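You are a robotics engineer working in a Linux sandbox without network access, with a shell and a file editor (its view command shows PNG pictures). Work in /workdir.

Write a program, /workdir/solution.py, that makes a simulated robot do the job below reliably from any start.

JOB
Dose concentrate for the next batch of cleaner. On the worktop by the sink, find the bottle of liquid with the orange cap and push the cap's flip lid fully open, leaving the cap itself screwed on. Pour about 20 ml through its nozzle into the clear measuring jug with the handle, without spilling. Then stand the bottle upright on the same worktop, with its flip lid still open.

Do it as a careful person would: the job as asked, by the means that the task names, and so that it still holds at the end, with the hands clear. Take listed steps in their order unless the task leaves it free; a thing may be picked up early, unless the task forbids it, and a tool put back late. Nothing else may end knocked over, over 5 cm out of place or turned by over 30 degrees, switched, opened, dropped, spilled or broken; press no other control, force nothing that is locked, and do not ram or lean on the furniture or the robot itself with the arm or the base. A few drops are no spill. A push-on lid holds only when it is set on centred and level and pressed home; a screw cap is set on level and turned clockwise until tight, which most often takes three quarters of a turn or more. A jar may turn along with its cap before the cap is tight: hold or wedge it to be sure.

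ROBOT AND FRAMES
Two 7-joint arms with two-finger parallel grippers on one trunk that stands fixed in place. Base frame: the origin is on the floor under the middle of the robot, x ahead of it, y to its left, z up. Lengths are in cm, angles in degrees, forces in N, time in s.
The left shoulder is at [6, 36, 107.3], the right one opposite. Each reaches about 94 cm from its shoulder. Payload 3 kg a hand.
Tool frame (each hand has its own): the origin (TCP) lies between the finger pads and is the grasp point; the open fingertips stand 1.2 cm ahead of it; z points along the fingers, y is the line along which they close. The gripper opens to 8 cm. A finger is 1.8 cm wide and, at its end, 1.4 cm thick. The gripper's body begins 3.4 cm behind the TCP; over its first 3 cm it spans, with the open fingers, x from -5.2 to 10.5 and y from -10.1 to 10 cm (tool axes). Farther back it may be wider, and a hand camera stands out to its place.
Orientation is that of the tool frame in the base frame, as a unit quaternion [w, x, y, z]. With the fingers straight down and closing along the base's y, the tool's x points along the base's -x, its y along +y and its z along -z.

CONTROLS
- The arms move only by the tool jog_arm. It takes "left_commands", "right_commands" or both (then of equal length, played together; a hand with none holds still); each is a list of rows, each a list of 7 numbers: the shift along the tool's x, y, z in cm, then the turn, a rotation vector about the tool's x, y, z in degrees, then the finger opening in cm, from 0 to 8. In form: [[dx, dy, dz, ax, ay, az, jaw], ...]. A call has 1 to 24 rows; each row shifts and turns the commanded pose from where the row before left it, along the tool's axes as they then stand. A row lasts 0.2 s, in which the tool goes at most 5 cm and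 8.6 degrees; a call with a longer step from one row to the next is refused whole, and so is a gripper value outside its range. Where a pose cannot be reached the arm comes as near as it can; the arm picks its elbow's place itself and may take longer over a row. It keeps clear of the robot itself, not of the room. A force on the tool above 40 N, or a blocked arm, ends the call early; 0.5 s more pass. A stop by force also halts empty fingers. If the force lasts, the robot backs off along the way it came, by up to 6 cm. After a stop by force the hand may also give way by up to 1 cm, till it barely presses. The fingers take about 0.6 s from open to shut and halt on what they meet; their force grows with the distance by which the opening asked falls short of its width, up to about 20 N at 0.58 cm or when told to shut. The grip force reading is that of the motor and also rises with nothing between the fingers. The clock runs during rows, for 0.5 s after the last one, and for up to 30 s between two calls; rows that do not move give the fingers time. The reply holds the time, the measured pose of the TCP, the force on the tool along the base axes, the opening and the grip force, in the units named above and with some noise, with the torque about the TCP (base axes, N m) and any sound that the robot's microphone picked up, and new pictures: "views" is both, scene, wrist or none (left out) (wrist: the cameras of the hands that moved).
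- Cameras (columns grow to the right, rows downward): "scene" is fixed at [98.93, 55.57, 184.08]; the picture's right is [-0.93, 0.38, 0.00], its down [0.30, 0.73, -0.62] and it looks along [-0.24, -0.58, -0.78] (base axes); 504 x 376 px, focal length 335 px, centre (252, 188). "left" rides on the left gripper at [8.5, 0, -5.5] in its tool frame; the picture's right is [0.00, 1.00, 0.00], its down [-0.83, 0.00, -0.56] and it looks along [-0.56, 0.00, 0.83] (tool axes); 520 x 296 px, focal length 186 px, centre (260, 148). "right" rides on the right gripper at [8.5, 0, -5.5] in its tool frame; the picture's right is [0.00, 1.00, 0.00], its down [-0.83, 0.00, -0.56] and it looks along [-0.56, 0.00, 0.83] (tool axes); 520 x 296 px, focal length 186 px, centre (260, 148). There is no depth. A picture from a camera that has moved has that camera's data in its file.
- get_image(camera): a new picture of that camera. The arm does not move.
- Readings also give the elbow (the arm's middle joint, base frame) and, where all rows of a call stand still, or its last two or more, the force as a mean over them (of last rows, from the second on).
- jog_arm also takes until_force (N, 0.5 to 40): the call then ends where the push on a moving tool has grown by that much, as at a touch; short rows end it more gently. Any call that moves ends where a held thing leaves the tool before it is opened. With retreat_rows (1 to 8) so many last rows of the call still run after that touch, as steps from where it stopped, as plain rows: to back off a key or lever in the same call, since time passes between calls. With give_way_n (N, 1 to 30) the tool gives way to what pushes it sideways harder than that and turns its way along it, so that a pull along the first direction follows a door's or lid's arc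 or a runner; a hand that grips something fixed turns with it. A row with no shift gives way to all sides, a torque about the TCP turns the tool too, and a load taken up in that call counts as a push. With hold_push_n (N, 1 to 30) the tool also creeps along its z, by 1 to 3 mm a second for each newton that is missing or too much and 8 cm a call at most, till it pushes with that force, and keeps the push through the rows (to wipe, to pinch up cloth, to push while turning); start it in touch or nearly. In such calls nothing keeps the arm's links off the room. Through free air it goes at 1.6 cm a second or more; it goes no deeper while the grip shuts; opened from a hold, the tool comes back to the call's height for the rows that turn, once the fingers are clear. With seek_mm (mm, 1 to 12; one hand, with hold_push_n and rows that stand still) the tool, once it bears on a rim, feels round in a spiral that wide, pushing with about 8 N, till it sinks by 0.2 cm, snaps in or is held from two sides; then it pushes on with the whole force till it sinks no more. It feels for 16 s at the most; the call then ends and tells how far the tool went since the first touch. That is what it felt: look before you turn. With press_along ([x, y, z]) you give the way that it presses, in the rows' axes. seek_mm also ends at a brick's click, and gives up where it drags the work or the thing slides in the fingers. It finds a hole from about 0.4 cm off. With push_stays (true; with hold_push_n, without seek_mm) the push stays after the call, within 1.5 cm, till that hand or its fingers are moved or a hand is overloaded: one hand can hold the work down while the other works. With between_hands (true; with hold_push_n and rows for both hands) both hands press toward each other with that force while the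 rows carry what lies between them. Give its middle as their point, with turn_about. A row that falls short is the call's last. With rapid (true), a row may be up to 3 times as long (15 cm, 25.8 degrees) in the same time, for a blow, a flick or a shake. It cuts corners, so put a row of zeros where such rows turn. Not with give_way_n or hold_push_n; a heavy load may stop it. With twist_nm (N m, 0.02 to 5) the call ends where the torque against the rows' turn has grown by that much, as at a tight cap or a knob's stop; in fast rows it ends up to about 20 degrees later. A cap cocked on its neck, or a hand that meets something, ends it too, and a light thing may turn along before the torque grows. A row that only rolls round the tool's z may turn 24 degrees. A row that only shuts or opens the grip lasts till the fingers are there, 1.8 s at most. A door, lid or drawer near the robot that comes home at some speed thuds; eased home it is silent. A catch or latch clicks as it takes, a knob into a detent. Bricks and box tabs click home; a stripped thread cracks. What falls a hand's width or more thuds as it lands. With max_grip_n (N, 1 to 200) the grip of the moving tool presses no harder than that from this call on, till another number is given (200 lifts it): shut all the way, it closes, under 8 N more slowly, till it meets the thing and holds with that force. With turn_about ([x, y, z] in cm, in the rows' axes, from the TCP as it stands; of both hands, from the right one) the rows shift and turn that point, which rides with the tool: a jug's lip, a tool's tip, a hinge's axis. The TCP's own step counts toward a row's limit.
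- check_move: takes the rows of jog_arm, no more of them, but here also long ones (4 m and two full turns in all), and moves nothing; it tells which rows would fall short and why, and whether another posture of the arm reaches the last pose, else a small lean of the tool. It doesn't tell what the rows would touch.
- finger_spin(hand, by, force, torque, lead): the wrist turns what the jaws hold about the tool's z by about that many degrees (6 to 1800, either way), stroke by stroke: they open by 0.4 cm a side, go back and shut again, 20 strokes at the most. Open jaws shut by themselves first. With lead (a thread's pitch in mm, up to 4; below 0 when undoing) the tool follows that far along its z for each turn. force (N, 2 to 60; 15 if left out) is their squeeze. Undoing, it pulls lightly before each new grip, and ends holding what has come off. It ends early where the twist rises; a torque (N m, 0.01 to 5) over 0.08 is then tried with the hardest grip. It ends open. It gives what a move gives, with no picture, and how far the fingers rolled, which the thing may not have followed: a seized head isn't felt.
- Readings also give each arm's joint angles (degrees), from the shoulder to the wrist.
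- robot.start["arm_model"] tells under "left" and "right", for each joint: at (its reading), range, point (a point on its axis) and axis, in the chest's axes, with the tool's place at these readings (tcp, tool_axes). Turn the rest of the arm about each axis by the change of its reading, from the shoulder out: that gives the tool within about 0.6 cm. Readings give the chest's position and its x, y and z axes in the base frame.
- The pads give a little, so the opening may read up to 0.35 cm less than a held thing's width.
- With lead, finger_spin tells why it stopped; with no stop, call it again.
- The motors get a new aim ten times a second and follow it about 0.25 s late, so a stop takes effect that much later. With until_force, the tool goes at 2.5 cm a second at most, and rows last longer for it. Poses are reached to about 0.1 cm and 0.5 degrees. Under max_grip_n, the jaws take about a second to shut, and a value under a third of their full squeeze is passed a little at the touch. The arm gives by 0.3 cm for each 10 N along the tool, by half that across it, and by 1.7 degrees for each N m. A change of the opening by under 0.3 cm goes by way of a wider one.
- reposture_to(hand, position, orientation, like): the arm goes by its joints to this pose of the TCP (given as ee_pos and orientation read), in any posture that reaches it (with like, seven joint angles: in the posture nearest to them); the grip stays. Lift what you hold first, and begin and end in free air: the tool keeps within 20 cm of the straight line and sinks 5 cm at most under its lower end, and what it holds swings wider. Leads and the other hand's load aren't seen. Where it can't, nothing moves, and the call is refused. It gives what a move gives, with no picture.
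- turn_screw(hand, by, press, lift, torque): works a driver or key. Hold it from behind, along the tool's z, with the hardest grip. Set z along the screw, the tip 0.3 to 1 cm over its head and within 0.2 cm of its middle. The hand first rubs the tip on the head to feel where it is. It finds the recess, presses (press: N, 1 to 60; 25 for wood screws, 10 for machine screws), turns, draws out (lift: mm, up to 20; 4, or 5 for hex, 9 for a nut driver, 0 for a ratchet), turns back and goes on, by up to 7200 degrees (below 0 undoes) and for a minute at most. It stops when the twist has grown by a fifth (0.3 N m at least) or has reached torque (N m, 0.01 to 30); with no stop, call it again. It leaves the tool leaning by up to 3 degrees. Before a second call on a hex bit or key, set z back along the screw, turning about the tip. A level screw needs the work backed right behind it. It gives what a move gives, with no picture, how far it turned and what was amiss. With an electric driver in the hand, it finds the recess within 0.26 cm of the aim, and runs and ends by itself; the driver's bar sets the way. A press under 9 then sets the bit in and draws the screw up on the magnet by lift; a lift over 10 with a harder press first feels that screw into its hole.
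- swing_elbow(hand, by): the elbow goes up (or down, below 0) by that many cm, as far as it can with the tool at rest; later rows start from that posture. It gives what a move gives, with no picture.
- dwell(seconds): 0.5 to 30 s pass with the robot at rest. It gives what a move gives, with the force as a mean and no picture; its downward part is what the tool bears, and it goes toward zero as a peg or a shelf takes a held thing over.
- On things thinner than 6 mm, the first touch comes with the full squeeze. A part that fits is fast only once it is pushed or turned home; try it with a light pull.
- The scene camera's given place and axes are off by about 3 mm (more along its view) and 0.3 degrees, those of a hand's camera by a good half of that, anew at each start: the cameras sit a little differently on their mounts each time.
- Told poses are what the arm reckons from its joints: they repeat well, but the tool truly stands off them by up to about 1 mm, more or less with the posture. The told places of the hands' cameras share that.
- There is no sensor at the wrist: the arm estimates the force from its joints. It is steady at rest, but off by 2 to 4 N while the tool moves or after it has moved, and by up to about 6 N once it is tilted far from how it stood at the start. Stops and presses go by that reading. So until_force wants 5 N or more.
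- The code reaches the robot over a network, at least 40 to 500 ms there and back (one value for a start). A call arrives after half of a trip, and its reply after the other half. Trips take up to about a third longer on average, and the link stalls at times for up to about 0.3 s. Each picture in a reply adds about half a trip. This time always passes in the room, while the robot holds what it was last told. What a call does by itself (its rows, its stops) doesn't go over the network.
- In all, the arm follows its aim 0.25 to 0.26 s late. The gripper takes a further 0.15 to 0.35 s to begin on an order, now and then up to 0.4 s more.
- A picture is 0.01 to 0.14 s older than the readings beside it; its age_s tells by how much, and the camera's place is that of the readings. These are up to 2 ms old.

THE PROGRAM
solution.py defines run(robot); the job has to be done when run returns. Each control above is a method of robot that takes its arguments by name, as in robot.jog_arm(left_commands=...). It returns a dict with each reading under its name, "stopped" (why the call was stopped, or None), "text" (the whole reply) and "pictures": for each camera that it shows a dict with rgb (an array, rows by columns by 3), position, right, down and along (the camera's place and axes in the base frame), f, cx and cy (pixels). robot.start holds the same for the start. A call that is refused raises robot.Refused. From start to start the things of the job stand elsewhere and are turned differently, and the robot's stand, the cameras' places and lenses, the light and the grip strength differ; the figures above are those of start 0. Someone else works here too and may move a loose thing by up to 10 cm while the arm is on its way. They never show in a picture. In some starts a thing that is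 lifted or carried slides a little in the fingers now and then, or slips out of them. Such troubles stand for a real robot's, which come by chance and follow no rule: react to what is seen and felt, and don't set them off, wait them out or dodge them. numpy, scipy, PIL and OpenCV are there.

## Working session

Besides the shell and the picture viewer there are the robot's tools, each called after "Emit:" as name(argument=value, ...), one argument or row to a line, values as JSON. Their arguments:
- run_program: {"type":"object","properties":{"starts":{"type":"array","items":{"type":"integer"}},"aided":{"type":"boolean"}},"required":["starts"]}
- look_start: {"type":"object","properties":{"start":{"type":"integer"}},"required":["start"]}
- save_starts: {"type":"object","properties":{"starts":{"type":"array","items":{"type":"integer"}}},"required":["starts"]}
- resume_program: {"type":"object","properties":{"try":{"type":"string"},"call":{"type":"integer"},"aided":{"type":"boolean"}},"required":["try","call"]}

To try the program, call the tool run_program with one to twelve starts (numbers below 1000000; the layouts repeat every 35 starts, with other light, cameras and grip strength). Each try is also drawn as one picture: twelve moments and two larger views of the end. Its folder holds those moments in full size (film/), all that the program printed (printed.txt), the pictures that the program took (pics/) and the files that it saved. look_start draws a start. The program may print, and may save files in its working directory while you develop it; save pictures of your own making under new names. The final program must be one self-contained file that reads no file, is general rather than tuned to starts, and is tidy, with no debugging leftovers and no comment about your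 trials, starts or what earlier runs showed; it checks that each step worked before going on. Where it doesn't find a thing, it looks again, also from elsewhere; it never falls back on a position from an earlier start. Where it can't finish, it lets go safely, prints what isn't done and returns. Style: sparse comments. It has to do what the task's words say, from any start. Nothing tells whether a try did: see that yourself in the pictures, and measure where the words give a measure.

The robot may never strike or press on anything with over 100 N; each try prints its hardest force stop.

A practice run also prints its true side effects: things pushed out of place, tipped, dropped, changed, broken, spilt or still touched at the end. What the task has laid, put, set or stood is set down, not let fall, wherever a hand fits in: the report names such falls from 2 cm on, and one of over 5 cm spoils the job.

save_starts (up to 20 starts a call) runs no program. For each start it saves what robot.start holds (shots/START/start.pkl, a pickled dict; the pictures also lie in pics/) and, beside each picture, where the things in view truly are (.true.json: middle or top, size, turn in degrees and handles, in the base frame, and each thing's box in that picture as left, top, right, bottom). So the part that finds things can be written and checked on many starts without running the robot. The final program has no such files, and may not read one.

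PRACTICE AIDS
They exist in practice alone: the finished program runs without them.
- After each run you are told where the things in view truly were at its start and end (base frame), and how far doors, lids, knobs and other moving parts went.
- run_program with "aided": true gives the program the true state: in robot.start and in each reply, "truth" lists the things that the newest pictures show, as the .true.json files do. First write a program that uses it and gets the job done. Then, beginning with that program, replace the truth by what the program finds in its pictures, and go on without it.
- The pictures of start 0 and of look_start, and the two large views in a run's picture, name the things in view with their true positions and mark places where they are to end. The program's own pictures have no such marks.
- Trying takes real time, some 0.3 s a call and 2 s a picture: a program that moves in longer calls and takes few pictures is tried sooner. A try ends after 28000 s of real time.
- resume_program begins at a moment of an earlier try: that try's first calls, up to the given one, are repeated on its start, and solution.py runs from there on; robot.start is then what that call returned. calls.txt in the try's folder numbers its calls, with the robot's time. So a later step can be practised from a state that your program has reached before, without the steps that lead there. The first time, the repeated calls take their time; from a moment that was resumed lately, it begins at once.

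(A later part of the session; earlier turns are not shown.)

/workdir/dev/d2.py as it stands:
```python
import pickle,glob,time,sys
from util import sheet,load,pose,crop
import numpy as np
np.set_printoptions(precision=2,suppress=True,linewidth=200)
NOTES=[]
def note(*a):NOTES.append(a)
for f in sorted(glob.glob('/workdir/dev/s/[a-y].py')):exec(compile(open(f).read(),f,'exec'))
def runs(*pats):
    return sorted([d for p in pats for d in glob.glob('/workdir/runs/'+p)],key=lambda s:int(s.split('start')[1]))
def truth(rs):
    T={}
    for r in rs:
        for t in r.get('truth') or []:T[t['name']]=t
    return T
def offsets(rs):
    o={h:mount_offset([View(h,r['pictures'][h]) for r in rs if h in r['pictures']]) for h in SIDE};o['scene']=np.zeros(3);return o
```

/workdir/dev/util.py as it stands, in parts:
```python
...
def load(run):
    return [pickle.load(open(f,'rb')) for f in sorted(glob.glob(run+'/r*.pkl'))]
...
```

```bash
cd /workdir/dev; for s in 1 5 10; do echo "=== $s"; f=../runs/021_start$s/log.txt; n=$(grep -n "left the tool" $f | head -1 | cut -d: -f1); sed -n "$((n-22)),$((n+6))p" $f | cut -c1-170; done
```

```text
=== 1
  > 126 187.2 jog_ l [ 66.7  -0.5 109. ] q [  25   14    6  108   -3   28 -178] el 136 F [1.5, 1.5, -1.3] w 0.0
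   T lid 136.1
  > 127 189.4 jog_ l [ 67.4  -0.8 108.8] q [  26   16    6  106   -4   28 -178] el 135 F [1.2, 1.9, 0.2] w 0.0
   T lid 150.0
   T orange cap [65.6, 0.2, 106.3] tab 150.0 tilt 0
end [1.2, 1.9, 0.2] [25.6, 15.9, 5.7, 105.9, -3.6, 28.1, -177.5]
  > 128 191.7 jog_ l [ 58.4   4.5 114.4] q [  24   -5    7  124    1   31 -180] el 139 F [1.6, 0.2, -1.4] w 0.0
   T orange cap [65.5, 0.3, 106.3] tab 150.0 tilt 0
cap [ 65.51   0.25 106.85 150.65 150.32] 1422.93 0.33 True
  > 130 193.9 jog_ l [ 58.4   4.5 114.4] q [  24   -5    7  124    2   31 -181] el 139 F [1.4, -0.6, -0.1] w 8.0
  > 131 196.1 jog_ l [ 57.   30.  132.1] q [  10  -31   -3  131   -5   33 -175] el 139 F [1.8, -0.4, -1.4] w 8.0
cap [ 65.5    0.27 106.85 150.64 150.32] 1431.41 0.33 True
  > 133 198.0 jog_ r [ 65.6   0.2 100.5] q [-35  64  67 101  48  50  56] el 118 F [-3.1, 4.1, 1.6] w 7.96
  > 134 198.8 jog_ r [ 65.6   0.2 100.5] q [-35  64  67 101  48  50  56] el 118 F [-3.5, 4.3, 1.4] w 7.96
cap [ 65.5    0.27 106.85 150.7  150.38] 1415.0 0.33 True
  > 136 200.9 jog_ r [65.4  0.2 98.9] q [-34  65  66 100  47  50  55] el 118 F [-2.1, 4.0, 0.4] w 7.96
  > 137 202.4 jog_ r [65.5  0.1 98.9] q [-35  66  67 101  46  49  56] el 117 F [-2.4, 3.0, 0.8] w 6.25
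   T orange cap [65.4, 0.3, 106.3] tab 150.0 tilt 0
  > 138 204.2 jog_ r [ 65.5   0.1 101.5] q [-36  63  68 101  47  49  57] el 119 F [-0.8, 4.8, -1.4] w 6.25
   T orange cap [65.4, 0.3, 108.8] tab 150.0 tilt 0
cap [  0.17  -0.01   7.84  50.28 150.  ] 810.99 0.22 False
   # heard: thud
   # stopped in row 8 (right hand): the held thing left the tool; the commanded pose is now the measured one
  > 140 207.3 jog_ r [ 65.5   0.1 117.5] q [-41  51  78 100  50  52  71] el 126 F [-1.0, 3.3, 2.7] w 0.0
   T measuring jug [76.2, 10.6, 98.2] yaw -16.0 tilt 0
   T orange cap [84.6, -1.9, 94.2] tab 169.0 tilt 90
TROUBLE stopped in row 8 (right hand): the held thing left the tool; the commanded pose is now the measured one
  > 141 208.3 jog_ l [ 57.   30.1 132. ] q [  10  -31   -3  131   -5   32 -175] el 139 F [0.3, 1.2, -0.6] w 8.0
   T orange cap [84.6, -2.0, 94.2] tab 169.0 tilt 90
=== 5
   T orange cap [62.6, -6.9, 106.3] tab 143.0 tilt 0
cap [ 62.59  -6.96 106.81 141.35  27.75] 170.3 0.27 True
  > 80 158.1 jog_ l [ 63.7  -7.8 108.9] q [  29   18    8  103   -4   29 -178] el 135 F [0.2, -2.2, 1.3] w 0.0
   T lid 150.0
  > 81 160.4 jog_ l [ 64.4  -8.3 108.8] q [  29   19    9  101   -4   30 -179] el 134 F [-2.2, -0.5, 2.6] w 0.0
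end [-2.2, -0.5, 2.6] [29.0, 19.1, 8.8, 101.2, -3.8, 30.3, -179.1]
  > 82 163.4 jog_ l [ 56.   -1.7 114.3] q [  26   -2   10  121    2   31 -183] el 139 F [0.5, -0.7, 0.2] w 0.0
cap [ 62.59  -6.94 106.82 141.89 150.02] 1158.56 0.3 True
  > 84 167.1 jog_ l [ 56.   -1.8 114.3] q [  26   -2   10  121    2   31 -183] el 139 F [0.6, -0.5, 0.4] w 7.99
  > 85 170.2 jog_ l [ 57.   30.1 132. ] q [  10  -31   -2  131   -5   33 -175] el 139 F [-1.8, -1.5, -0.4] w 7.99
cap [ 62.59  -6.94 106.82 141.74 150.11] 1161.89 0.33 True
  > 87 173.1 jog_ r [ 62.6  -7.1 100.5] q [-50  60  72 114  50  47  52] el 121 F [-2.6, 0.0, 0.0] w 7.99
  > 88 174.2 jog_ r [ 62.6  -7.1 100.5] q [-50  60  72 114  50  47  52] el 121 F [-2.5, -0.2, 0.1] w 7.99
cap [ 62.58  -6.94 106.82 141.63 150.01] 1151.92 0.35 True
  > 90 177.6 jog_ r [62.6 -7.1 98.9] q [-49  62  70 114  49  48  51] el 120 F [-0.4, -0.9, 0.1] w 7.99
  > 91 179.7 jog_ r [62.6 -7.1 98.9] q [-49  62  70 114  50  47  51] el 120 F [-1.1, -1.1, -1.6] w 6.18
   T orange cap [62.6, -6.9, 106.3] tab 142.0 tilt 0
  > 92 181.9 jog_ r [ 62.6  -7.1 101.4] q [-50  60  73 115  50  47  53] el 121 F [-2.4, -0.5, -4.8] w 6.18
   T orange cap [62.6, -6.8, 108.8] tab 142.0 tilt 0
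   T orange cap [62.6, -6.9, 108.8] tab 142.0 tilt 0
cap [  0.16   0.02   7.83  46.44 150.32] 1096.74 0.26 False
   # heard: thud
   # stopped in row 9 (right hand): the held thing left the tool; the commanded pose is now the measured one
  > 94 186.6 jog_ r [ 62.6  -7.1 117.5] q [-58  49  86 113  54  50  66] el 128 F [-1.2, -2.1, -0.2] w 0.0
   T orange cap [59.9, -8.9, 106.3] tab 149.0 tilt 0
TROUBLE stopped in row 9 (right hand): the held thing left the tool; the commanded pose is now the measured one
  > 95 187.8 jog_ l [ 57.  30. 132.] q [  10  -31   -2  131   -5   33 -175] el 139 F [-1.0, -0.8, 0.1] w 7.99
  > 96 189.9 jog_ r [ 62.7  -7.1 117.5] q [-58  49  86 113  54  50  66] el 128 F [-1.3, -2.1, -0.2] w 7.99
  > 97 192.1 jog_ r [ 63.1 -12.1 117.5] q [-64  48  86 113  52  56  68] el 128 F [-2.8, 1.0, -1.6] w 7.99
=== 10
   T lid 150.0
  > 81 123.5 jog_ l [ 68.2  -1.7 108.8] q [  25   18    6  103   -4   29 -178] el 135 F [0.2, 1.3, 1.1] w 0.0
   T orange cap [66.3, -0.5, 106.3] tab 150.0 tilt 0
end [0.2, 1.3, 1.1] [25.1, 17.8, 6.5, 103.3, -3.7, 28.8, -178.3]
  > 82 125.9 jog_ l [ 59.2   3.9 114.2] q [  23   -3    8  122    1   31 -182] el 139 F [-0.8, -0.1, 1.1] w 0.0
   T orange cap [66.2, -0.5, 106.3] tab 150.0 tilt 0
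cap [ 66.25  -0.54 106.79 149.19 150.22] 1204.85 0.23 True
  > 84 128.1 jog_ l [ 59.2   3.9 114.3] q [  23   -3    8  122    2   31 -182] el 139 F [-0.6, 0.0, 1.0] w 8.01
  > 85 130.3 jog_ l [ 57.1  30.  131.9] q [   9  -30   -2  131   -4   32 -176] el 139 F [0.3, 0.0, 1.8] w 8.01
   T orange cap [66.3, -0.5, 106.3] tab 150.0 tilt 0
   T orange cap [66.2, -0.5, 106.3] tab 150.0 tilt 0
cap [ 66.26  -0.53 106.79 148.94 150.21] 1212.04 0.22 True
  > 87 132.1 jog_ r [ 66.3  -0.6 100.5] q [-35  64  67 100  48  50  56] el 118 F [-1.2, 0.1, 0.1] w 7.96
  > 88 132.9 jog_ r [ 66.3  -0.6 100.5] q [-35  64  67 100  48  50  56] el 118 F [-1.3, 0.3, 0.9] w 7.96
cap [ 66.23  -0.54 106.79 148.96 150.05] 1159.8 0.23 True
  > 90 135.1 jog_ r [66.2 -0.7 98.9] q [-35  64  66 100  48  50  55] el 118 F [0.7, 2.2, 0.8] w 7.96
  > 91 136.9 jog_ r [66.2 -0.7 98.9] q [-35  64  66 100  48  50  55] el 118 F [0.0, 0.9, 1.2] w 6.24
   T orange cap [66.2, -0.5, 106.3] tab 149.0 tilt 0
  > 92 138.7 jog_ r [ 66.2  -0.6 101.4] q [-36  63  68 101  48  49  57] el 119 F [-1.0, 0.0, -2.1] w 6.24
   T orange cap [66.1, -0.4, 108.8] tab 149.0 tilt 0
cap [  0.17  -0.04   7.83  50.6  150.19] 979.41 0.2 False
   # heard: thud
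   # stopped in row 9 (right hand): the held thing left the tool; the commanded pose is now the measured one
  > 94 142.4 jog_ r [ 66.3  -0.6 117.4] q [-41  51  77  99  51  52  70] el 126 F [1.2, 1.2, 1.2] w 0.0
   T orange cap [86.0, 1.9, 94.1] tab -4.0 tilt 90
TROUBLE stopped in row 9 (right hand): the held thing left the tool; the commanded pose is now the measured one
  > 95 143.2 jog_ l [ 57.   30.  132.1] q [   9  -31   -2  131   -4   32 -176] el 139 F [1.2, 0.8, 1.5] w 8.01
   T orange cap [86.0, 2.0, 94.1] tab -4.0 tilt 90
  > 96 144.6 jog_ r [ 66.3  -0.6 117.4] q [-41  51  77  99  51  52  70] el 126 F [0.8, 0.1, 0.2] w 7.98
```

```bash
cd /workdir/dev; f=../runs/021_start12/log.txt; n=$(grep -n "^aim" $f | head -1 | cut -d: -f1); sed -n "$((n-14)),\$p" $f | grep -E "^(cap|  >|SHOT|squeeze|TROUBLE|aim|   #|level)" | cut -c1-150 | head -90
```

```text
  > 143 228.4 jog_ l [ 61.    4.6 100.4] q [-50  55  77 124  95  30  17] el 124 F [-1.0, -0.6, -0.1] w 8.0
cap [ 62.44   0.18 106.79 235.51 150.73] 206.66 0.17 True
  > 145 230.8 jog_ l [62.4  0.3 98.9] q [-42  59  74 117  97  28  15] el 122 F [-0.5, -0.6, 0.0] w 8.0
cap [ 62.5    0.05 106.72 234.7  150.19] 1095.43 0.23 False
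  > 147 233.6 jog_ l [62.4  0.3 98.9] q [-42  59  74 117  97  28  15] el 122 F [-0.2, -0.9, -0.2] w 6.29
  > 148 235.4 jog_ l [ 62.4   0.4 101.3] q [-43  57  76 118  97  27  17] el 123 F [-0.2, -3.3, -4.0] w 6.29
cap [  0.32  -0.01   7.9  307.74 149.94] 1113.28 0.29 False
  > 150 238.5 jog_ l [ 62.4   0.4 117.3] q [-52  44  92 117  93  22  38] el 130 F [0.3, -1.5, -2.6] w 6.29
cap [  0.32  -0.01   7.9  307.88 149.87] 1114.66 0.27 False
aim 40 90 [118.2 118.1 116.  111.5 110.2 108.9 109.2 110.1 111.  112.6 114. ]
  > 153 243.5 jog_ l [ 81.9  27.9 118.3] q [-56  46  76  96  78  25  53] el 128 F [-0.6, -1.3, -1.8] w 6.25
  > 156 245.5 jog_ r [ 63.  -28.  123.9] q [-101   46  115  131   68   22   67] el 132 F [-2.2, -1.1, -1.3] w 8.0
  > 158 247.3 jog_ r [ 52.  -27.9 129. ] q [-124   54  138  146   64   21   81] el 131 F [-0.1, -1.7, -2.8] w 8.0
  > 160 248.8 jog_ r [ 56.  -21.9 124. ] q [-102   52  127  140   81    9   58] el 131 F [-0.8, -0.6, -1.7] w 8.0
cap [  0.37  -0.01   7.87 308.99 149.54] 1110.52 0.18 False
cap [ 82.07  27.66 126.04 260.54 149.42] 1110.71 0.18 False
level [ 0.02  0.02 -7.01] 4.47
  > 164 258.3 jog_ l [ 82.9  33.8 111.3] q [-45  33  54  98  50  18  52] el 131 F [-0.4, -0.6, -2.5] w 6.19
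cap [  0.47   0.02   7.81 312.62 149.16] 999.54 0.28 False
  > 168 262.4 jog_ l [ 83.1  36.  109.7] q [ -8  24  10 104  14   3  66] el 133 F [-0.5, 0.5, -3.5] w 6.19
cap [  0.47   0.03   7.8  313.16 148.95] 977.19 0.48 False
  > 170 266.1 jog_ l [ 82.6  32.8 114.1] q [ 59  41 -69 105 -16  -1  91] el 129 F [-0.8, -0.3, -2.7] w 6.19
cap [  0.48   0.02   7.81 312.21 149.1 ] 991.49 0.26 False
  > 174 268.8 jog_ l [ 82.6  32.7 114. ] q [ 59  42 -70 105 -15  -1  91] el 129 F [0.1, -1.7, -2.8] w 6.21
  > 176 272.2 jog_ l [ 82.6  32.8 114.1] q [ 59  42 -69 105 -15  -1  91] el 129 F [0.3, -1.5, -2.2] w 6.19
squeeze 22.2 9.7 23.4 13.7 0.98 18.0 17.9
cap [  0.48   0.02   7.81 312.15 149.08] 989.84 0.27 False
  > 179 292.4 jog_ l [ 83.   35.8 109.8] q [ -7  23   9 104  14   4  66] el 133 F [-0.7, -1.4, -2.2] w 6.19
cap [  0.47   0.03   7.8  313.14 148.84] 962.92 0.53 False
  > 181 296.2 jog_ l [ 82.8  33.9 111.3] q [-45  33  54  98  49  19  53] el 131 F [-0.4, -1.5, -3.4] w 6.19
cap [  0.48   0.03   7.81 312.69 149.09] 975.28 0.29 False
  > 183 298.3 jog_ l [ 82.8  34.  111.3] q [-45  33  54  98  49  19  53] el 131 F [0.0, -1.3, -1.6] w 6.19
  > 184 301.0 jog_ l [ 81.8  28.  118.2] q [-57  46  76  96  78  24  53] el 128 F [-1.2, -1.5, -1.3] w 6.19
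cap [  0.47   0.01   7.81 312.48 149.5 ] 1005.36 0.19 False
cap [  0.47   0.01   7.81 312.49 149.49] 1004.76 0.18 False
cap [ 82.09  27.63 125.96 264.14 149.35] 1001.32 0.19 False
level [ 0.    0.03 -7.51] 4.22
SHOT 13.43 214.38 229.82 15.44
cap [  0.47   0.01   7.81 312.51 149.51] 1000.7 0.19 False
cap [ 82.09  27.63 125.96 264.16 149.38] 997.54 0.2 False
level [ 0.01  0.02 -7.52] 4.24
  > 192 317.9 jog_ l [ 82.7  33.9 111.3] q [-45  33  55  98  50  18  52] el 131 F [-0.2, -0.9, -2.5] w 6.19
cap [  0.48   0.03   7.81 312.7  149.07] 981.8 0.25 False
  > 196 320.8 jog_ r [ 62.9 -28.  124. ] q [-101   46  115  131   68   22   67] el 132 F [-0.7, -2.4, -2.4] w 8.0
  > 198 322.6 jog_ r [ 52.  -28.  128.8] q [-125   54  138  146   64   22   80] el 131 F [-0.8, -1.7, -2.4] w 8.0
  > 200 324.1 jog_ r [ 55.8 -21.9 124.1] q [-103   52  128  141   82   10   58] el 131 F [-1.8, -2.1, -1.3] w 8.0
  > 202 327.5 jog_ l [ 83.1  35.9 109.8] q [ -8  23  10 104  13   3  67] el 133 F [-0.5, -0.5, -1.8] w 6.14
cap [  0.28   0.04   7.72 314.83 151.39] 1254.93 0.86 False
cap [  0.28   0.04   7.72 314.82 151.35] 1256.46 1.1 False
cap [ -2.49   0.66   8.21 175.01  25.07] -2.4 6.15 False
cap [  0.28   0.04   7.72 314.82 151.35] 1256.54 1.34 False
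cap [ -2.18  -0.24   7.75 246.31 156.01] 907.21 7.6 False
TROUBLE the bottle has slid too far in the fingers
cap [  0.28   0.05   7.72 314.91 151.35] 1247.47 0.8 False
  > 205 338.2 jog_ l [ 82.9  33.6 111.5] q [-46  34  56  98  47  18  54] el 131 F [-0.3, -1.4, -3.4] w 6.14
cap [  0.06   0.05   7.74 314.55 156.3 ] 773.64 1.51 False
cap [  0.06   0.05   7.74 314.54 156.3 ] 775.05 1.49 False
cap [  0.05   0.05   7.69 314.29 154.92] 713.36 0.99 False
cap [ -0.45  -0.27   4.14   4.9  103.63] 535.17 0.73 False
  > 207 344.0 jog_ l [ 82.9  33.6 111.5] q [-46  34  56  98  47  18  54] el 131 F [-0.1, -1.5, -3.8] w 6.14
  > 208 346.9 jog_ l [ 82.6  27.6 122. ] q [-55  44  76  93  74  25  60] el 129 F [-0.4, -1.2, -2.1] w 6.14
cap [ -2.58  -0.04   5.11 321.47 121.12] 15.96 0.9 False
cap [ -2.6   -0.03   5.13 330.66 118.18] 10.24 1.09 False
cap [ -2.69   0.01   5.21 194.95  46.19] -0.08 0.99 False
cap [ -2.66   0.     5.18 323.   -35.06] -0.63 1.19 False
  > 210 356.5 jog_ l [ 63.   -0.4 122. ] q [-52  41  95 113  90  20  45] el 132 F [0.1, -2.5, -3.7] w 6.14
cap [ -2.69  -0.07   5.28 314.34  99.56] 17.12 0.63 False
cap [ -2.71  -0.06   5.29 209.78  50.  ] 1.2 0.71 False
cap [ -2.59  -0.11   5.19 298.18 177.72] 39.64 1.21 True
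cap [ -2.69  -0.07   5.28 223.24  47.72] 0.0 1.31 False
  > 212 362.9 jog_ l [ 63.   -0.3 105. ] q [-43  55  80 116  98  25  20] el 124 F [-1.3, -1.7, -1.9] w 6.14
cap [ -2.84   0.     5.34 208.82  50.  ] 1.13 0.22 False
cap [ -2.83   0.     5.34 568.75 125.  ] 1.12 0.26 False
cap [ -2.82   0.     5.33 213.12  50.  ] -6.81 0.39 False
cap [ -2.82  -0.     5.33 163.51  44.61] -0.58 0.52 False
  > 214 371.1 jog_ l [ 63.   -0.4 101.4] q [-41  58  76 116  98  26  16] el 123 F [-0.4, -0.5, -2.3] w 6.14
  > 215 373.5 jog_ l [ 63.1  -0.3 100.1] q [-41  58  75 116  98  27  15] el 122 F [-0.8, -0.5, -2.0] w 6.14
cap [ -2.83  -0.     5.34 198.54  50.  ] 0.93 0.18 False
cap [ -2.82  -0.     5.33 367.98 125.  ] -0.01 0.26 False
cap [ -2.81  -0.     5.32 203.11  50.  ] -0.12 0.36 False
cap [ -2.8   -0.01   5.32 173.12  39.92] 0.12 0.66 False
  > 217 377.5 jog_ l [ 62.8  -0.4 100.1] q [-41  58  75 116  98  27  15] el 122 F [-1.3, -0.6, -2.4] w 6.14
cap [ -2.82  -0.01   5.33 363.08 125.  ] -0.0 0.15 False
cap [ -2.81  -0.01   5.33 -11.48 125.  ] 0.0 0.23 False
cap [ -2.8   -0.01   5.32 572.61  50.13] -6.68 0.42 False
cap [ -2.8   -0.01   5.32 209.1   42.64] -0.01 0.54 False
  > 219 381.4 jog_ l [ 62.9  -0.3 100.1] q [-41  58  75 116  98  26  15] el 122 F [-1.2, -1.0, -3.7] w 6.14
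cap [ -2.83  -0.     5.33 332.47 125.  ] -0.0 0.18 False
cap [ -2.82  -0.     5.33 342.48 125.  ] -0.0 0.24 False
cap [ -2.82  -0.     5.33 216.63  80.28] -3.93 0.38 False
```

```bash
cd /workdir/dev; f=../runs/021_start5/log.txt; n=$(grep -n "slid too far" $f | head -1 | cut -d: -f1); sed -n "$((n-22)),$((n+60))p" $f | grep -v "^vessel" | cut -c1-140
```

```text
  > 202 408.6 jog_ r [ 81.9 -10.7 113.8] q [14 26  5 94 10 11 71] el 132 F [1.2, -1.4, -5.2] w 6.32
   T orange cap [78.7, -4.1, 113.3] tab 116.0 tilt 93
   T orange cap [78.8, -4.1, 113.4] tab 116.0 tilt 93
cap [  0.11   0.02   7.82  53.69 149.2 ] 890.64 0.51 False
  > 204 413.1 jog_ r [ 81.1  -8.8 119.3] q [-9 28 33 86 51 29 62] el 132 F [0.4, 0.5, -4.6] w 6.32
   T orange cap [78.3, -4.6, 124.6] tab 123.0 tilt 42
cap [ -0.77   0.06   7.74  43.47 155.03] 1466.86 1.64 False
cap [ -0.75   0.02   7.69  40.13 153.89] 1242.99 0.67 False
  > 206 417.3 jog_ r [ 81.1  -8.9 119.4] q [-9 28 33 86 51 29 63] el 132 F [-0.1, -0.7, -4.6] w 6.32
   T orange cap [78.4, -4.6, 124.7] tab 123.0 tilt 42
  > 207 420.4 jog_ r [ 78.6  -2.7 118.4] q [-19  37  50  87  89  37  56] el 130 F [-1.1, -1.2, -5.6] w 6.32
   T orange cap [78.3, -3.3, 125.7] tab 120.0 tilt 8
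   T orange cap [78.3, -3.3, 125.8] tab 120.0 tilt 8
cap [ -0.82   0.08   7.74  42.53 154.93] 1356.42 1.81 False
cap [ -0.82   0.08   7.74  42.53 154.93] 1356.42 1.81 False
cap [ -0.77   0.05   7.79  49.56 156.09] 1399.97 1.07 False
cap [-2.95  0.13  5.09 86.39 90.41] 25.45 0.72 True
   T orange cap [78.3, -3.3, 125.7] tab 120.0 tilt 8
cap [ -0.8    0.08   7.72  41.76 154.66] 1324.51 1.7 False
cap [ -0.8    0.08   7.72  41.76 154.66] 1324.51 1.7 False
cap [ -0.77   0.05   7.79  49.48 156.08] 1398.25 1.06 False
cap [-2.97  0.12  5.12 86.53 85.77] 27.17 0.55 True
TROUBLE the bottle has slid too far in the fingers
spot [ 59.77  -8.82 106.83] 6.77 right
carry 3.01
  > 211 439.5 jog_ r [ 60.1  -8.1 118.6] q [-43 -10  56 131 119  66  52] el 139 F [0.3, -0.9, -5.3] w 6.32
   T orange cap [59.8, -8.7, 125.8] tab 120.0 tilt 8
   T orange cap [59.8, -8.7, 125.8] tab 120.0 tilt 8
cap [ -0.79   0.08   7.71  41.19 154.61] 1323.65 1.01 False
cap [ -0.79   0.08   7.71  41.19 154.61] 1323.65 1.01 False
cap [ -0.76   0.04   7.79  48.82 156.15] 1389.44 0.93 False
cap [ -3.25   0.06   5.38 670.85 100.  ] 0.0 0.15 True
  > 213 447.8 jog_ r [ 59.9  -8.  101.6] q [-39  21  55 132 116  57  22] el 135 F [-2.1, 0.3, -4.3] w 6.32
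   T orange cap [59.6, -8.7, 108.9] tab 120.0 tilt 8
   T orange cap [59.7, -8.7, 108.8] tab 120.0 tilt 8
cap [ -0.77   0.05   7.7   40.4  154.28] 1237.78 0.82 False
cap [ -0.77   0.05   7.7   40.4  154.28] 1237.78 0.82 False
cap [ -0.76   0.04   7.79  48.86 156.12] 1361.61 0.83 False
cap [ -3.26   0.05   5.38 193.37 100.  ] -0.0 0.16 False
   # stopped in row 19 (right hand): the force on the tool changed by as much as was asked; the commanded pose now lies on the row's line, a
  > 215 457.2 jog_ r [60.1 -8.1 99.2] q [-37  26  53 131 115  56  18] el 134 F [-1.3, 1.5, -2.1] w 6.32
   T orange cap [59.9, -8.6, 106.5] tab 120.0 tilt 7
  > 216 458.4 jog_ l [ 57.  30. 132.] q [  11  -31   -3  131   -6   33 -174] el 139 F [-1.5, -2.0, 2.0] w 7.99
  > 217 460.0 jog_ r [60.1 -8.1 99.2] q [-37  26  53 131 115  56  18] el 134 F [-0.8, -1.0, -1.9] w 7.99
   T orange cap [60.6, -6.7, 106.3] tab 121.0 tilt 0
  > 218 462.2 jog_ r [ 58.2 -12.6  99.2] q [-43  20  53 137 112  62  21] el 135 F [-0.4, -0.5, -2.0] w 7.99
  > 219 464.5 jog_ r [ 58.2 -12.7 117. ] q [-47 -16  53 138 118  75  52] el 139 F [-1.2, -0.6, -3.4] w 7.99
  > 220 466.2 jog_ r [ 56. -22. 124.] q [-46 -35  40 143 114  76  68] el 137 F [-3.2, -0.1, -2.2] w 7.99
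  > 221 467.4 jog_ r [ 56. -22. 124.] q [-46 -36  40 143 114  75  68] el 137 F [-3.2, -0.9, -2.7] w 7.99
  > 222 474.3 repo r [ 57. -30. 132.] q [   8  -31   -1  131   -4   32 -176] el 139 F [0.3, -1.6, -2.4] w 7.99
  > 224 476.3 jog_ l [ 57.  30. 132.] q [  11  -31   -3  131   -6   32 -174] el 139 F [-1.8, -1.0, -0.2] w 7.99
  > 226 480.2 jog_ r [ 74.  -13.  125.1] q [  14    7    6   99   -6   31 -172] el 138 F [-1.8, -0.9, -0.4] w 7.99
  > 228 483.0 jog_ r [ 56.   -9.9 128. ] q [  18  -22    9  129   -3   26 -172] el 140 F [-1.9, 0.2, -2.5] w 7.99
  > 230 486.8 jog_ r [ 57.1 -30.  132. ] q [  10  -30   -2  131   -5   32 -175] el 139 F [0.2, -1.2, -2.4] w 7.99
  > 232 489.9 jog_ l [ 74.  13. 125.] q [  17    8    2   99   -5   32 -173] el 138 F [-0.4, 0.7, 2.5] w 7.99
  > 234 492.7 jog_ l [ 56.   10.  127.9] q [  21  -22    6  130   -5   25 -170] el 140 F [0.1, -1.6, 0.4] w 7.99
  > 236 495.8 jog_ l [ 57.  30. 132.] q [  12  -31   -4  131   -6   33 -174] el 139 F [-1.4, -1.6, 1.6] w 7.99
bottle [ 60.81  -7.02 106.25] 0.83
handle 12.0 0.22
  > 239 503.6 jog_ r [ 57. -30. 132.] q [   9  -31   -2  131   -5   32 -174] el 139 F [0.3, -1.2, -3.1] w 7.99
  > 240 510.6 repo r [ 56. -22. 124.] q [-105   50  128  140   83   12   58] el 132 F [-1.8, 1.6, -2.4] w 7.99
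check every row is in reach
take 67.86 6.55
  > 242 513.1 jog_ r [ 58.  -13.6 117. ] q [-83  48 108 135  88  24  41] el 130 F [-2.2, -0.8, -1.6] w 7.99
there 1.1
  > 244 515.5 jog_ r [ 58.1 -13.6 110.9] q [-78  51  99 136  92  25  30] el 128 F [-2.7, -0.3, -1.3] w 7.99
there 1.18
  > 248 519.3 jog_ r [ 58.1 -13.7 105. ] q [-73  53  90 136  92  28  22] el 126 F [-1.8, -1.1, -1.5] w 7.99
there 1.25
  > 250 521.6 jog_ r [ 58.1 -13.6  99.9] q [-69  56  82 135  92  30  16] el 124 F [-1.7, 0.7, 0.2] w 7.99
cap [ 60.6   -6.73 106.82 121.39 150.07] 146.14 0.17 True
  > 252 525.1 jog_ r [ 58.9 -11.1 100.5] q [-64  57  82 133  97  28  13] el 124 F [-0.5, -0.1, -1.3] w 7.99
cap [ 60.59  -6.75 106.85 119.6  150.95] 218.79 0.25 True
  > 254 528.3 jog_ r [60.5 -7.  98.9] q [-55  59  78 126 100  27   9] el 122 F [-0.7, -0.9, -2.1] w 7.99
cap [ 60.6   -6.69 106.76 120.37 150.1 ] 966.42 0.21 False
  > 256 531.6 jog_ r [60.5 -7.  98.9] q [-55  59  78 126 100  27   9] el 122 F [-1.2, 0.0, -2.0] w 6.29
   T orange cap [60.6, -6.6, 106.3] tab 121.0 tilt 0
```

View /workdir/runs/021_start1/film.png

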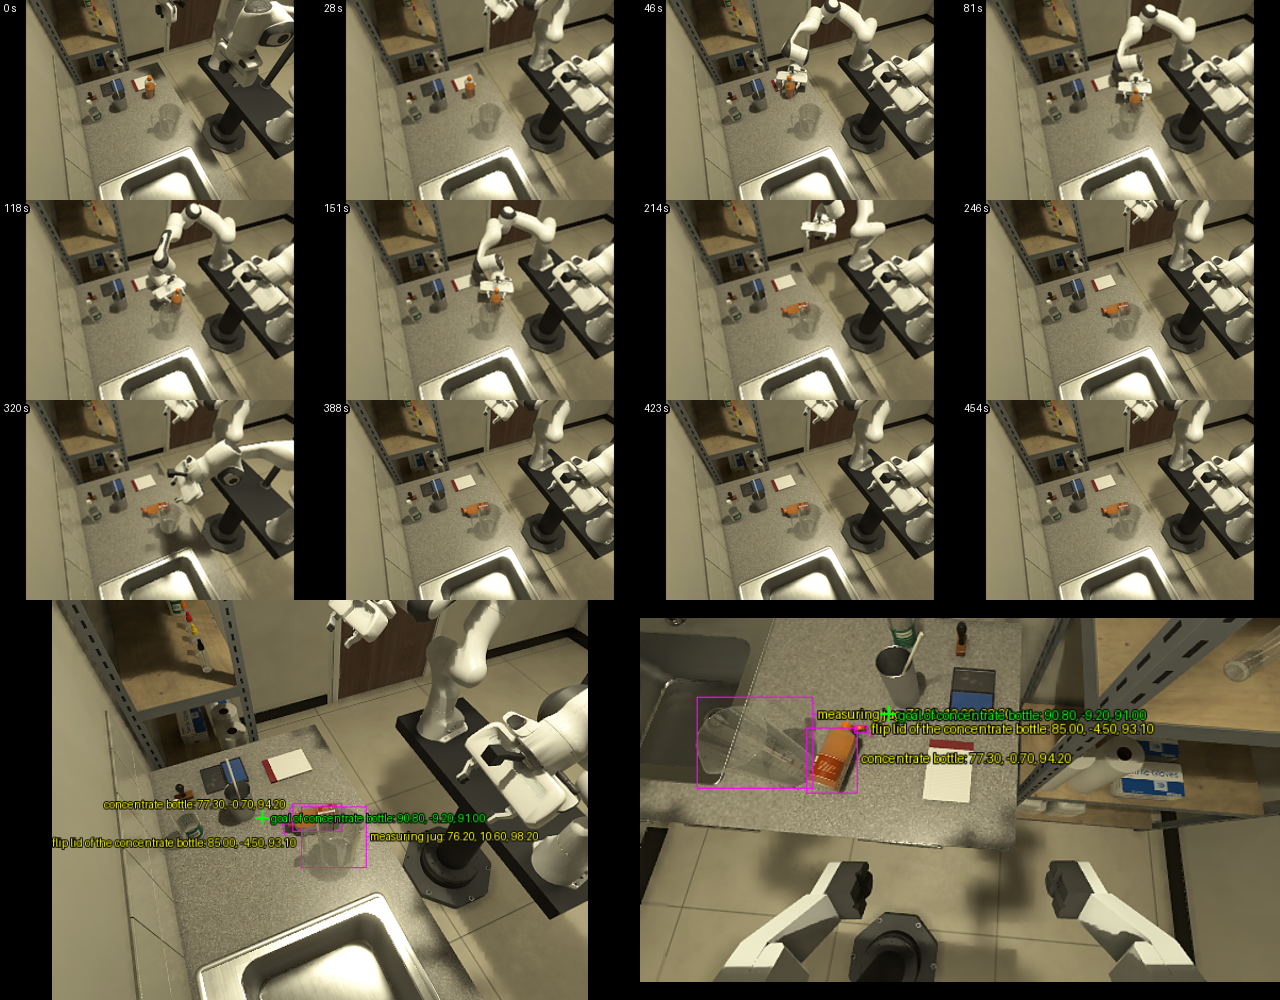

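```bash
cd /workdir/dev; f=../runs/017_start5/log.txt; n=$(grep -n "left the tool" $f | head -1 | cut -d: -f1); sed -n "$((n-8)),$((n+4))p" $f | cut -c1-150; echo ...; sed -n "$((n+4)),\$p" $f | grep -E "TROUBLE|heard|T orange|SHOT" | awk 'NR%3==0 || /TROUBLE|heard|SHOT/' | cut -c1-100 | head -40; echo; grep -E "TROUBLE|heard|SHOT|squeeze" ../runs/021_start5/log.txt; ls ../runs/021_start5 | grep -v pkl; grep -n -B3 -A2 "^ *94" ../runs/021_start5/calls.txt | cut -c1-200
```

```text
  > 169 332.1 jog_ r [ 64.1  -7.9 100.5] q [-49  56  70 116  63  44  44] el 123 F [-0.3, -0.5, -3.1] w 7.97
  > 170 333.7 jog_ r [ 64.1  -7.9 100.5] q [-47  56  67 112  56  52  50] el 123 F [-0.7, -0.2, -0.6] w 7.97
cap [ 64.08  -7.78 106.79 145.97 150.2 ] 1256.16 0.38 True
  > 172 337.0 jog_ r [64.1 -7.9 98.9] q [-46  57  65 111  55  52  48] el 122 F [-2.2, -0.9, 1.3] w 7.97
  > 173 339.1 jog_ r [64.1 -7.9 98.8] q [-46  57  66 111  56  52  48] el 122 F [-2.1, -0.8, 1.0] w 6.29
  > 174 341.4 jog_ r [ 64.1  -7.9 101.3] q [-47  55  67 112  57  52  50] el 123 F [-0.8, -0.2, -2.2] w 6.29
   T orange cap [64.1, -7.7, 108.8] tab 146.0 tilt 0
cap [  0.13   0.04   7.9   51.84 150.14] 1062.87 0.24 False
   # stopped in row 7 (right hand): the held thing left the tool; the commanded pose is now the measured one
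  > 176 345.2 jog_ r [ 64.   -8.  111.3] q [-53  47  76 112  59  54  58] el 128 F [-2.7, -1.1, -1.7] w 0.0
   T orange cap [63.4, -7.1, 106.3] tab 113.0 tilt 0
TROUBLE stopped in row 7 (right hand): the held thing left the tool; the commanded pose is now the measured one
  > 177 346.4 jog_ l [ 57.  30. 132.] q [  10  -31   -3  132   -5   32 -175] el 139 F [0.0, -0.8, 1.7] w 7.99
...
   T orange cap [64.0, -7.4, 106.3] tab 147.0 tilt 0
   T orange cap [64.1, -7.5, 124.9] tab 147.0 tilt 0
   T orange cap [78.9, -3.9, 124.1] tab 118.0 tilt 47
TROUBLE the bottle has slid too far in the fingers
   T orange cap [78.5, -3.2, 125.6] tab 119.0 tilt 0
   T orange cap [64.0, -7.4, 125.5] tab 116.0 tilt 0
   T orange cap [64.1, -7.4, 106.3] tab 115.0 tilt 0
   T orange cap [63.5, -6.8, 108.8] tab 120.0 tilt 0
   T orange cap [61.9, -17.6, 106.3] tab 127.0 tilt 0
   T orange cap [61.8, -17.5, 106.3] tab 127.0 tilt 0
   T orange cap [61.8, -17.5, 124.8] tab 127.0 tilt 0
   T orange cap [78.5, -3.3, 125.6] tab 107.0 tilt 0
   T orange cap [78.8, -3.8, 124.1] tab 110.0 tilt 46
TROUBLE the bottle has slid too far in the fingers
   T orange cap [78.4, -3.2, 125.6] tab 107.0 tilt 0
   T orange cap [61.8, -17.6, 106.3] tab 102.0 tilt 0
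   T orange cap [61.6, -17.6, 107.2] tab 103.0 tilt 1
   T orange cap [62.9, -6.5, 106.3] tab 117.0 tilt 1
   T orange cap [63.1, -6.5, 106.3] tab 117.0 tilt 0
   T orange cap [62.9, -6.5, 106.3] tab 148.0 tilt 0
   T orange cap [63.0, -6.5, 108.8] tab 148.0 tilt 0
   T orange cap [78.5, -3.2, 125.5] tab 119.0 tilt 1
TROUBLE the bottle has slid too far in the fingers
   T orange cap [78.4, -3.3, 125.5] tab 119.0 tilt 0
   T orange cap [63.0, -6.4, 125.5] tab 120.0 tilt 1
   T orange cap [63.0, -6.5, 106.3] tab 118.0 tilt 0

   # heard: thud
TROUBLE stopped in row 9 (right hand): the held thing left the tool; the commanded pose is now the measured one
squeeze 23.1 9.5 22.3 12.4 0.98 18.0 18.3
SHOT 12.15 214.08 227.23 13.15
squeeze 23.1 9.9 23.1 13.95 0.49 3.1 2.1
TROUBLE the bottle has slid too far in the fingers
calls.txt
film
film.png
log.txt
pics
printed.txt
solution.py
91-91 179.7 s jog_arm
92-92 181.9 s jog_arm
93-93 182.5 s get_image
94:94 186.6 s jog_arm
95-95 187.8 s jog_arm
96-96 189.9 s jog_arm
```

```bash
cd /workdir/dev; ls; python - <<'E'
import pickle,numpy as np
s=pickle.load(open('../shots/0/start.pkl','rb'))
m=s['arm_model']
for h in m:
    print(h, m[h] if not isinstance(m[h],dict) else '')
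    if isinstance(m[h],dict):
        for k,v in m[h].items(): print(' ',k,v)
E
cat mkx.py; cat v.py
```

```text
base.py
d2.py
data.py
dose.py
e1.py
e2.py
e3.py
e4.py
e5.py
e6.py
e7.py
ed.py
k2.py
k3.py
kin.py
lay.pkl
lay.py
lg.sh
mk.sh
mkx.py
p1.py
s
s_old
t1.py
t10.py
t11.py
t12.py
t13.py
t14.py
t15.py
t16.py
t2.py
t3.py
t4.py
t5.py
t6.py
t7.py
t8.py
t9.py
util.py
v.py
vis.py
x1.py
x2.py
x3.py
x4.py
x5.py
left 
  at [15.4, -0.08, 6.81, 85.34, 0.01, 94.73, 22.21]
  range [[-164.0, 164.0], [-99.0, 99.0], [-164.0, 164.0], [6.0, 174.0], [-164.0, 164.0], [-33.0, 179.0], [-209.0, 119.0]]
  point [[6.0, 36.0, 0.0], [6.0, 36.0, 0.0], [5.96, 36.01, 31.6], [13.59, 32.89, 31.61], [48.39, 18.68, 43.01], [48.39, 18.68, 43.01], [56.54, 15.35, 32.31]]
  axis [[0.0, 0.0, -1.0], [0.2656, 0.9641, 0.0], [0.0014, -0.0004, -1.0], [0.3781, 0.9258, 0.0002], [-0.9226, 0.3768, -0.0827], [0.3781, 0.9258, 0.0], [-0.0002, 0.0001, 1.0]]
  slides [False, False, False, False, False, False, False]
  tcp [56.54, 15.35, 22.31]
  tool_axes [[-1.0, 0.0002, -0.0002], [0.0002, 1.0, -0.0001], [0.0002, -0.0001, -1.0]]
right 
  at [-0.55, -4.53, 0.76, 86.75, 0.01, 97.71, 0.13]
  range [[-164.0, 164.0], [-99.0, 99.0], [-164.0, 164.0], [6.0, 174.0], [-164.0, 164.0], [-33.0, 179.0], [-209.0, 119.0]]
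  point [[6.0, -36.0, 0.0], [6.0, -36.0, 0.0], [3.5, -35.98, 31.5], [11.73, -35.94, 32.15], [48.66, -35.79, 45.52], [48.66, -35.79, 45.52], [57.47, -35.77, 34.83]]
  axis [[0.0, 0.0, 1.0], [0.0096, 1.0, 0.0], [-0.079, 0.0008, 0.9969], [-0.0037, 1.0, -0.0011], [0.9908, 0.0038, 0.1353], [-0.0037, 1.0, -0.0009], [0.0011, -0.0009, -1.0]]
  slides [False, False, False, False, False, False, False]
  tcp [57.48, -35.78, 24.83]
  tool_axes [[-1.0, -0.0015, -0.0011], [-0.0015, 1.0, -0.0009], [0.0011, -0.0009, -1.0]]
import sys,pickle,glob,numpy as np
d,call,f=sys.argv[1:4]
rs=[x for x in sorted(glob.glob(f'/workdir/runs/{d}/r*.pkl')) if int(x[-7:-4])<=int(call)]
T={}
for x in rs:
    r=pickle.load(open(x,'rb'))
    for t in r['truth']:T[t['name']]=t
j=T['measuring jug'];a=np.radians(j['yaw'])
s=''.join(open(x).read() for x in sorted(glob.glob('/workdir/dev/s/[a-z].py')))
s+=f'''
def resume(robot, hand):
    job = Job(robot)
    job.rig.offset = {{k: np.array(v) for k, v in {({k:v.tolist() for k,v in r['offset'].items()})}.items()}}
    job.jug = np.array([{j['centre'][0]-1.52*np.cos(a)}, {j['centre'][1]-1.52*np.sin(a)}, 91]); job.handle = [{j['yaw']}]; job.top = 91
    job.cells, job.room = np.array([[60, -45, 91.]]), np.array([3])
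    job.holder = hand; job.rig.jaw[hand] = 0; job.hold = Cap(np.array([.2, 0, 7.9]), None, 150)
    return job
'''+open(f).read()
open('/workdir/solution.py','w').write(s)
from d2 import *
d=sys.argv[1];ims=[]
for a in sys.argv[2:]:
    r=pickle.load(open(f'/workdir/runs/{d}/r{int(a):03d}.pkl','rb'))
    for p in r['pictures'].values():ims.append(cv2.resize(p['rgb'],None,fx=1.5,fy=1.5,interpolation=cv2.INTER_CUBIC))
sheet(ims,2,'/workdir/pics/v.png')
```

```bash
cd /workdir/dev; cat kin.py d2.py; python - <<'E'
import pickle
r=pickle.load(open('../runs/021_start1/r148.pkl','rb')) if 0 else None
import glob
f=sorted(glob.glob('../runs/021_start1/r*.pkl'))
print([x[-7:-4] for x in f][55:80])
r=pickle.load(open(f[-1],'rb'))
for t in r['truth']:
    if 'cap' in t['name'] or 'concentrate' in t['name']: print(t)
E
grep -E "^(bottle|vessel)" ../runs/021_start1/log.txt | tail -8;  grep -E "^(bottle|vessel)" ../runs/021_start10/log.txt | tail -4
```

```text
from base import *
from scipy.optimize import least_squares
S=pickle.load(open('/workdir/shots/0/start.pkl','rb'))
def fk(h,q):
    m=S['arm_model'][h]
    R=np.eye(3);t=np.zeros(3);pts=[];axs=[]
    for i in range(7):
        p=np.array(m['point'][i]);a=unit(m['axis'][i])
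        pts.append(R@p+t);axs.append(R@a)
        Q=turn(a,q[i]-m['at'][i])
        t=t+R@(p-Q@p);R=R@Q
    o=np.array([0,0,107.3])
    return R@np.array(m['tcp'])+t+o,R@np.array(m['tool_axes']).T,np.array(pts)+o,np.array(axs)
def ik(h,p,R,q0,elz=None):
    rg=np.array(S['arm_model'][h]['range'])
    def f(q):
        P,Q,pts,_=fk(h,q)
        r=[*(P-p),*(Rot.from_matrix(Q@R.T).as_rotvec()*30),*((q-q0)*0.001)]
        if elz is not None:r.append((pts[3][2]-elz)*0.05)
        return r
    r=least_squares(f,np.clip(q0,rg[:,0]+1,rg[:,1]-1),bounds=(rg[:,0],rg[:,1]))
    return r.x,np.linalg.norm(r.fun[:6])
if __name__=='__main__':
    np.set_printoptions(precision=1,suppress=True,linewidth=200)
    print(fk('right',[68.4, 80.8, -107.5, 81.7, 83.2, 108.5, 46.1])[:2])
    for B in ([70,-14.5,100.5],[89.3,-17.4,100.5],[80,-5,100.5],[62,-5,104]):
        for a in (0,20,40,60,80,100):
            R=frame(heading(a),UP)
            q,e=ik('right',np.array(B),R,np.array([-30,70,80,80,0,30,80.]),116)
            _,_,pts,ax=fk('right',q)
            print(B,a,q,round(e,2),'elbow',pts[3],'wrist',pts[5],'ax6',ax[5])
import pickle,glob,time,sys
from util import sheet,load,pose,crop
import numpy as np
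np.set_printoptions(precision=2,suppress=True,linewidth=200)
NOTES=[]
def note(*a):NOTES.append(a)
for f in sorted(glob.glob('/workdir/dev/s/[a-y].py')):exec(compile(open(f).read(),f,'exec'))
def runs(*pats):
    return sorted([d for p in pats for d in glob.glob('/workdir/runs/'+p)],key=lambda s:int(s.split('start')[1]))
def truth(rs):
    T={}
    for r in rs:
        for t in r.get('truth') or []:T[t['name']]=t
    return T
def offsets(rs):
    o={h:mount_offset([View(h,r['pictures'][h]) for r in rs if h in r['pictures']]) for h in SIDE};o['scene']=np.zeros(3);return o
['147', '149', '151', '153', '155', '157', '159', '161', '162', '164', '166', '168', '170', '172', '174', '175', '177', '179', '181', '183', '185', '187', '189', '191', '193']
{'name': 'flip lid of the concentrate bottle', 'centre': [85.0, -4.5, 93.1], 'handles': [[85.7, -5.5, 92.6]], 'moves': 'turns', 'axis': [0.08, 0.43, -0.9], 'pivot': [85.0, -3.2, 93.7], 'now': 150.0, 'shut_open': [0.0, 150.0]}
{'name': 'concentrate bottle', 'centre': [77.3, -0.7, 94.2], 'size': [6.4, 6.4, 15.6], 'yaw': -101.0, 'tilt': 90, 'foot_top_z': [89.9, 98.5]}
bottle [73.16  0.48 98.41] 0.53
bottle [84.22 -1.77 95.09] 0.53
bottle [84.19 -1.94 95.27] 0.48
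bottle [73.15  0.49 98.53] 0.53
bottle [84.19 -1.85 95.18] 0.53
bottle [84.16 -1.86 95.22] 0.47
bottle [73.17  0.43 98.47] 0.53
bottle [84.17 -1.8  95.25] 0.53
bottle [74.71  2.46 99.76] 0.54
bottle [74.78  2.49 99.78] 0.52
bottle [75.63  2.38 97.96] 0.52
bottle [74.69  2.43 99.39] 0.54
```

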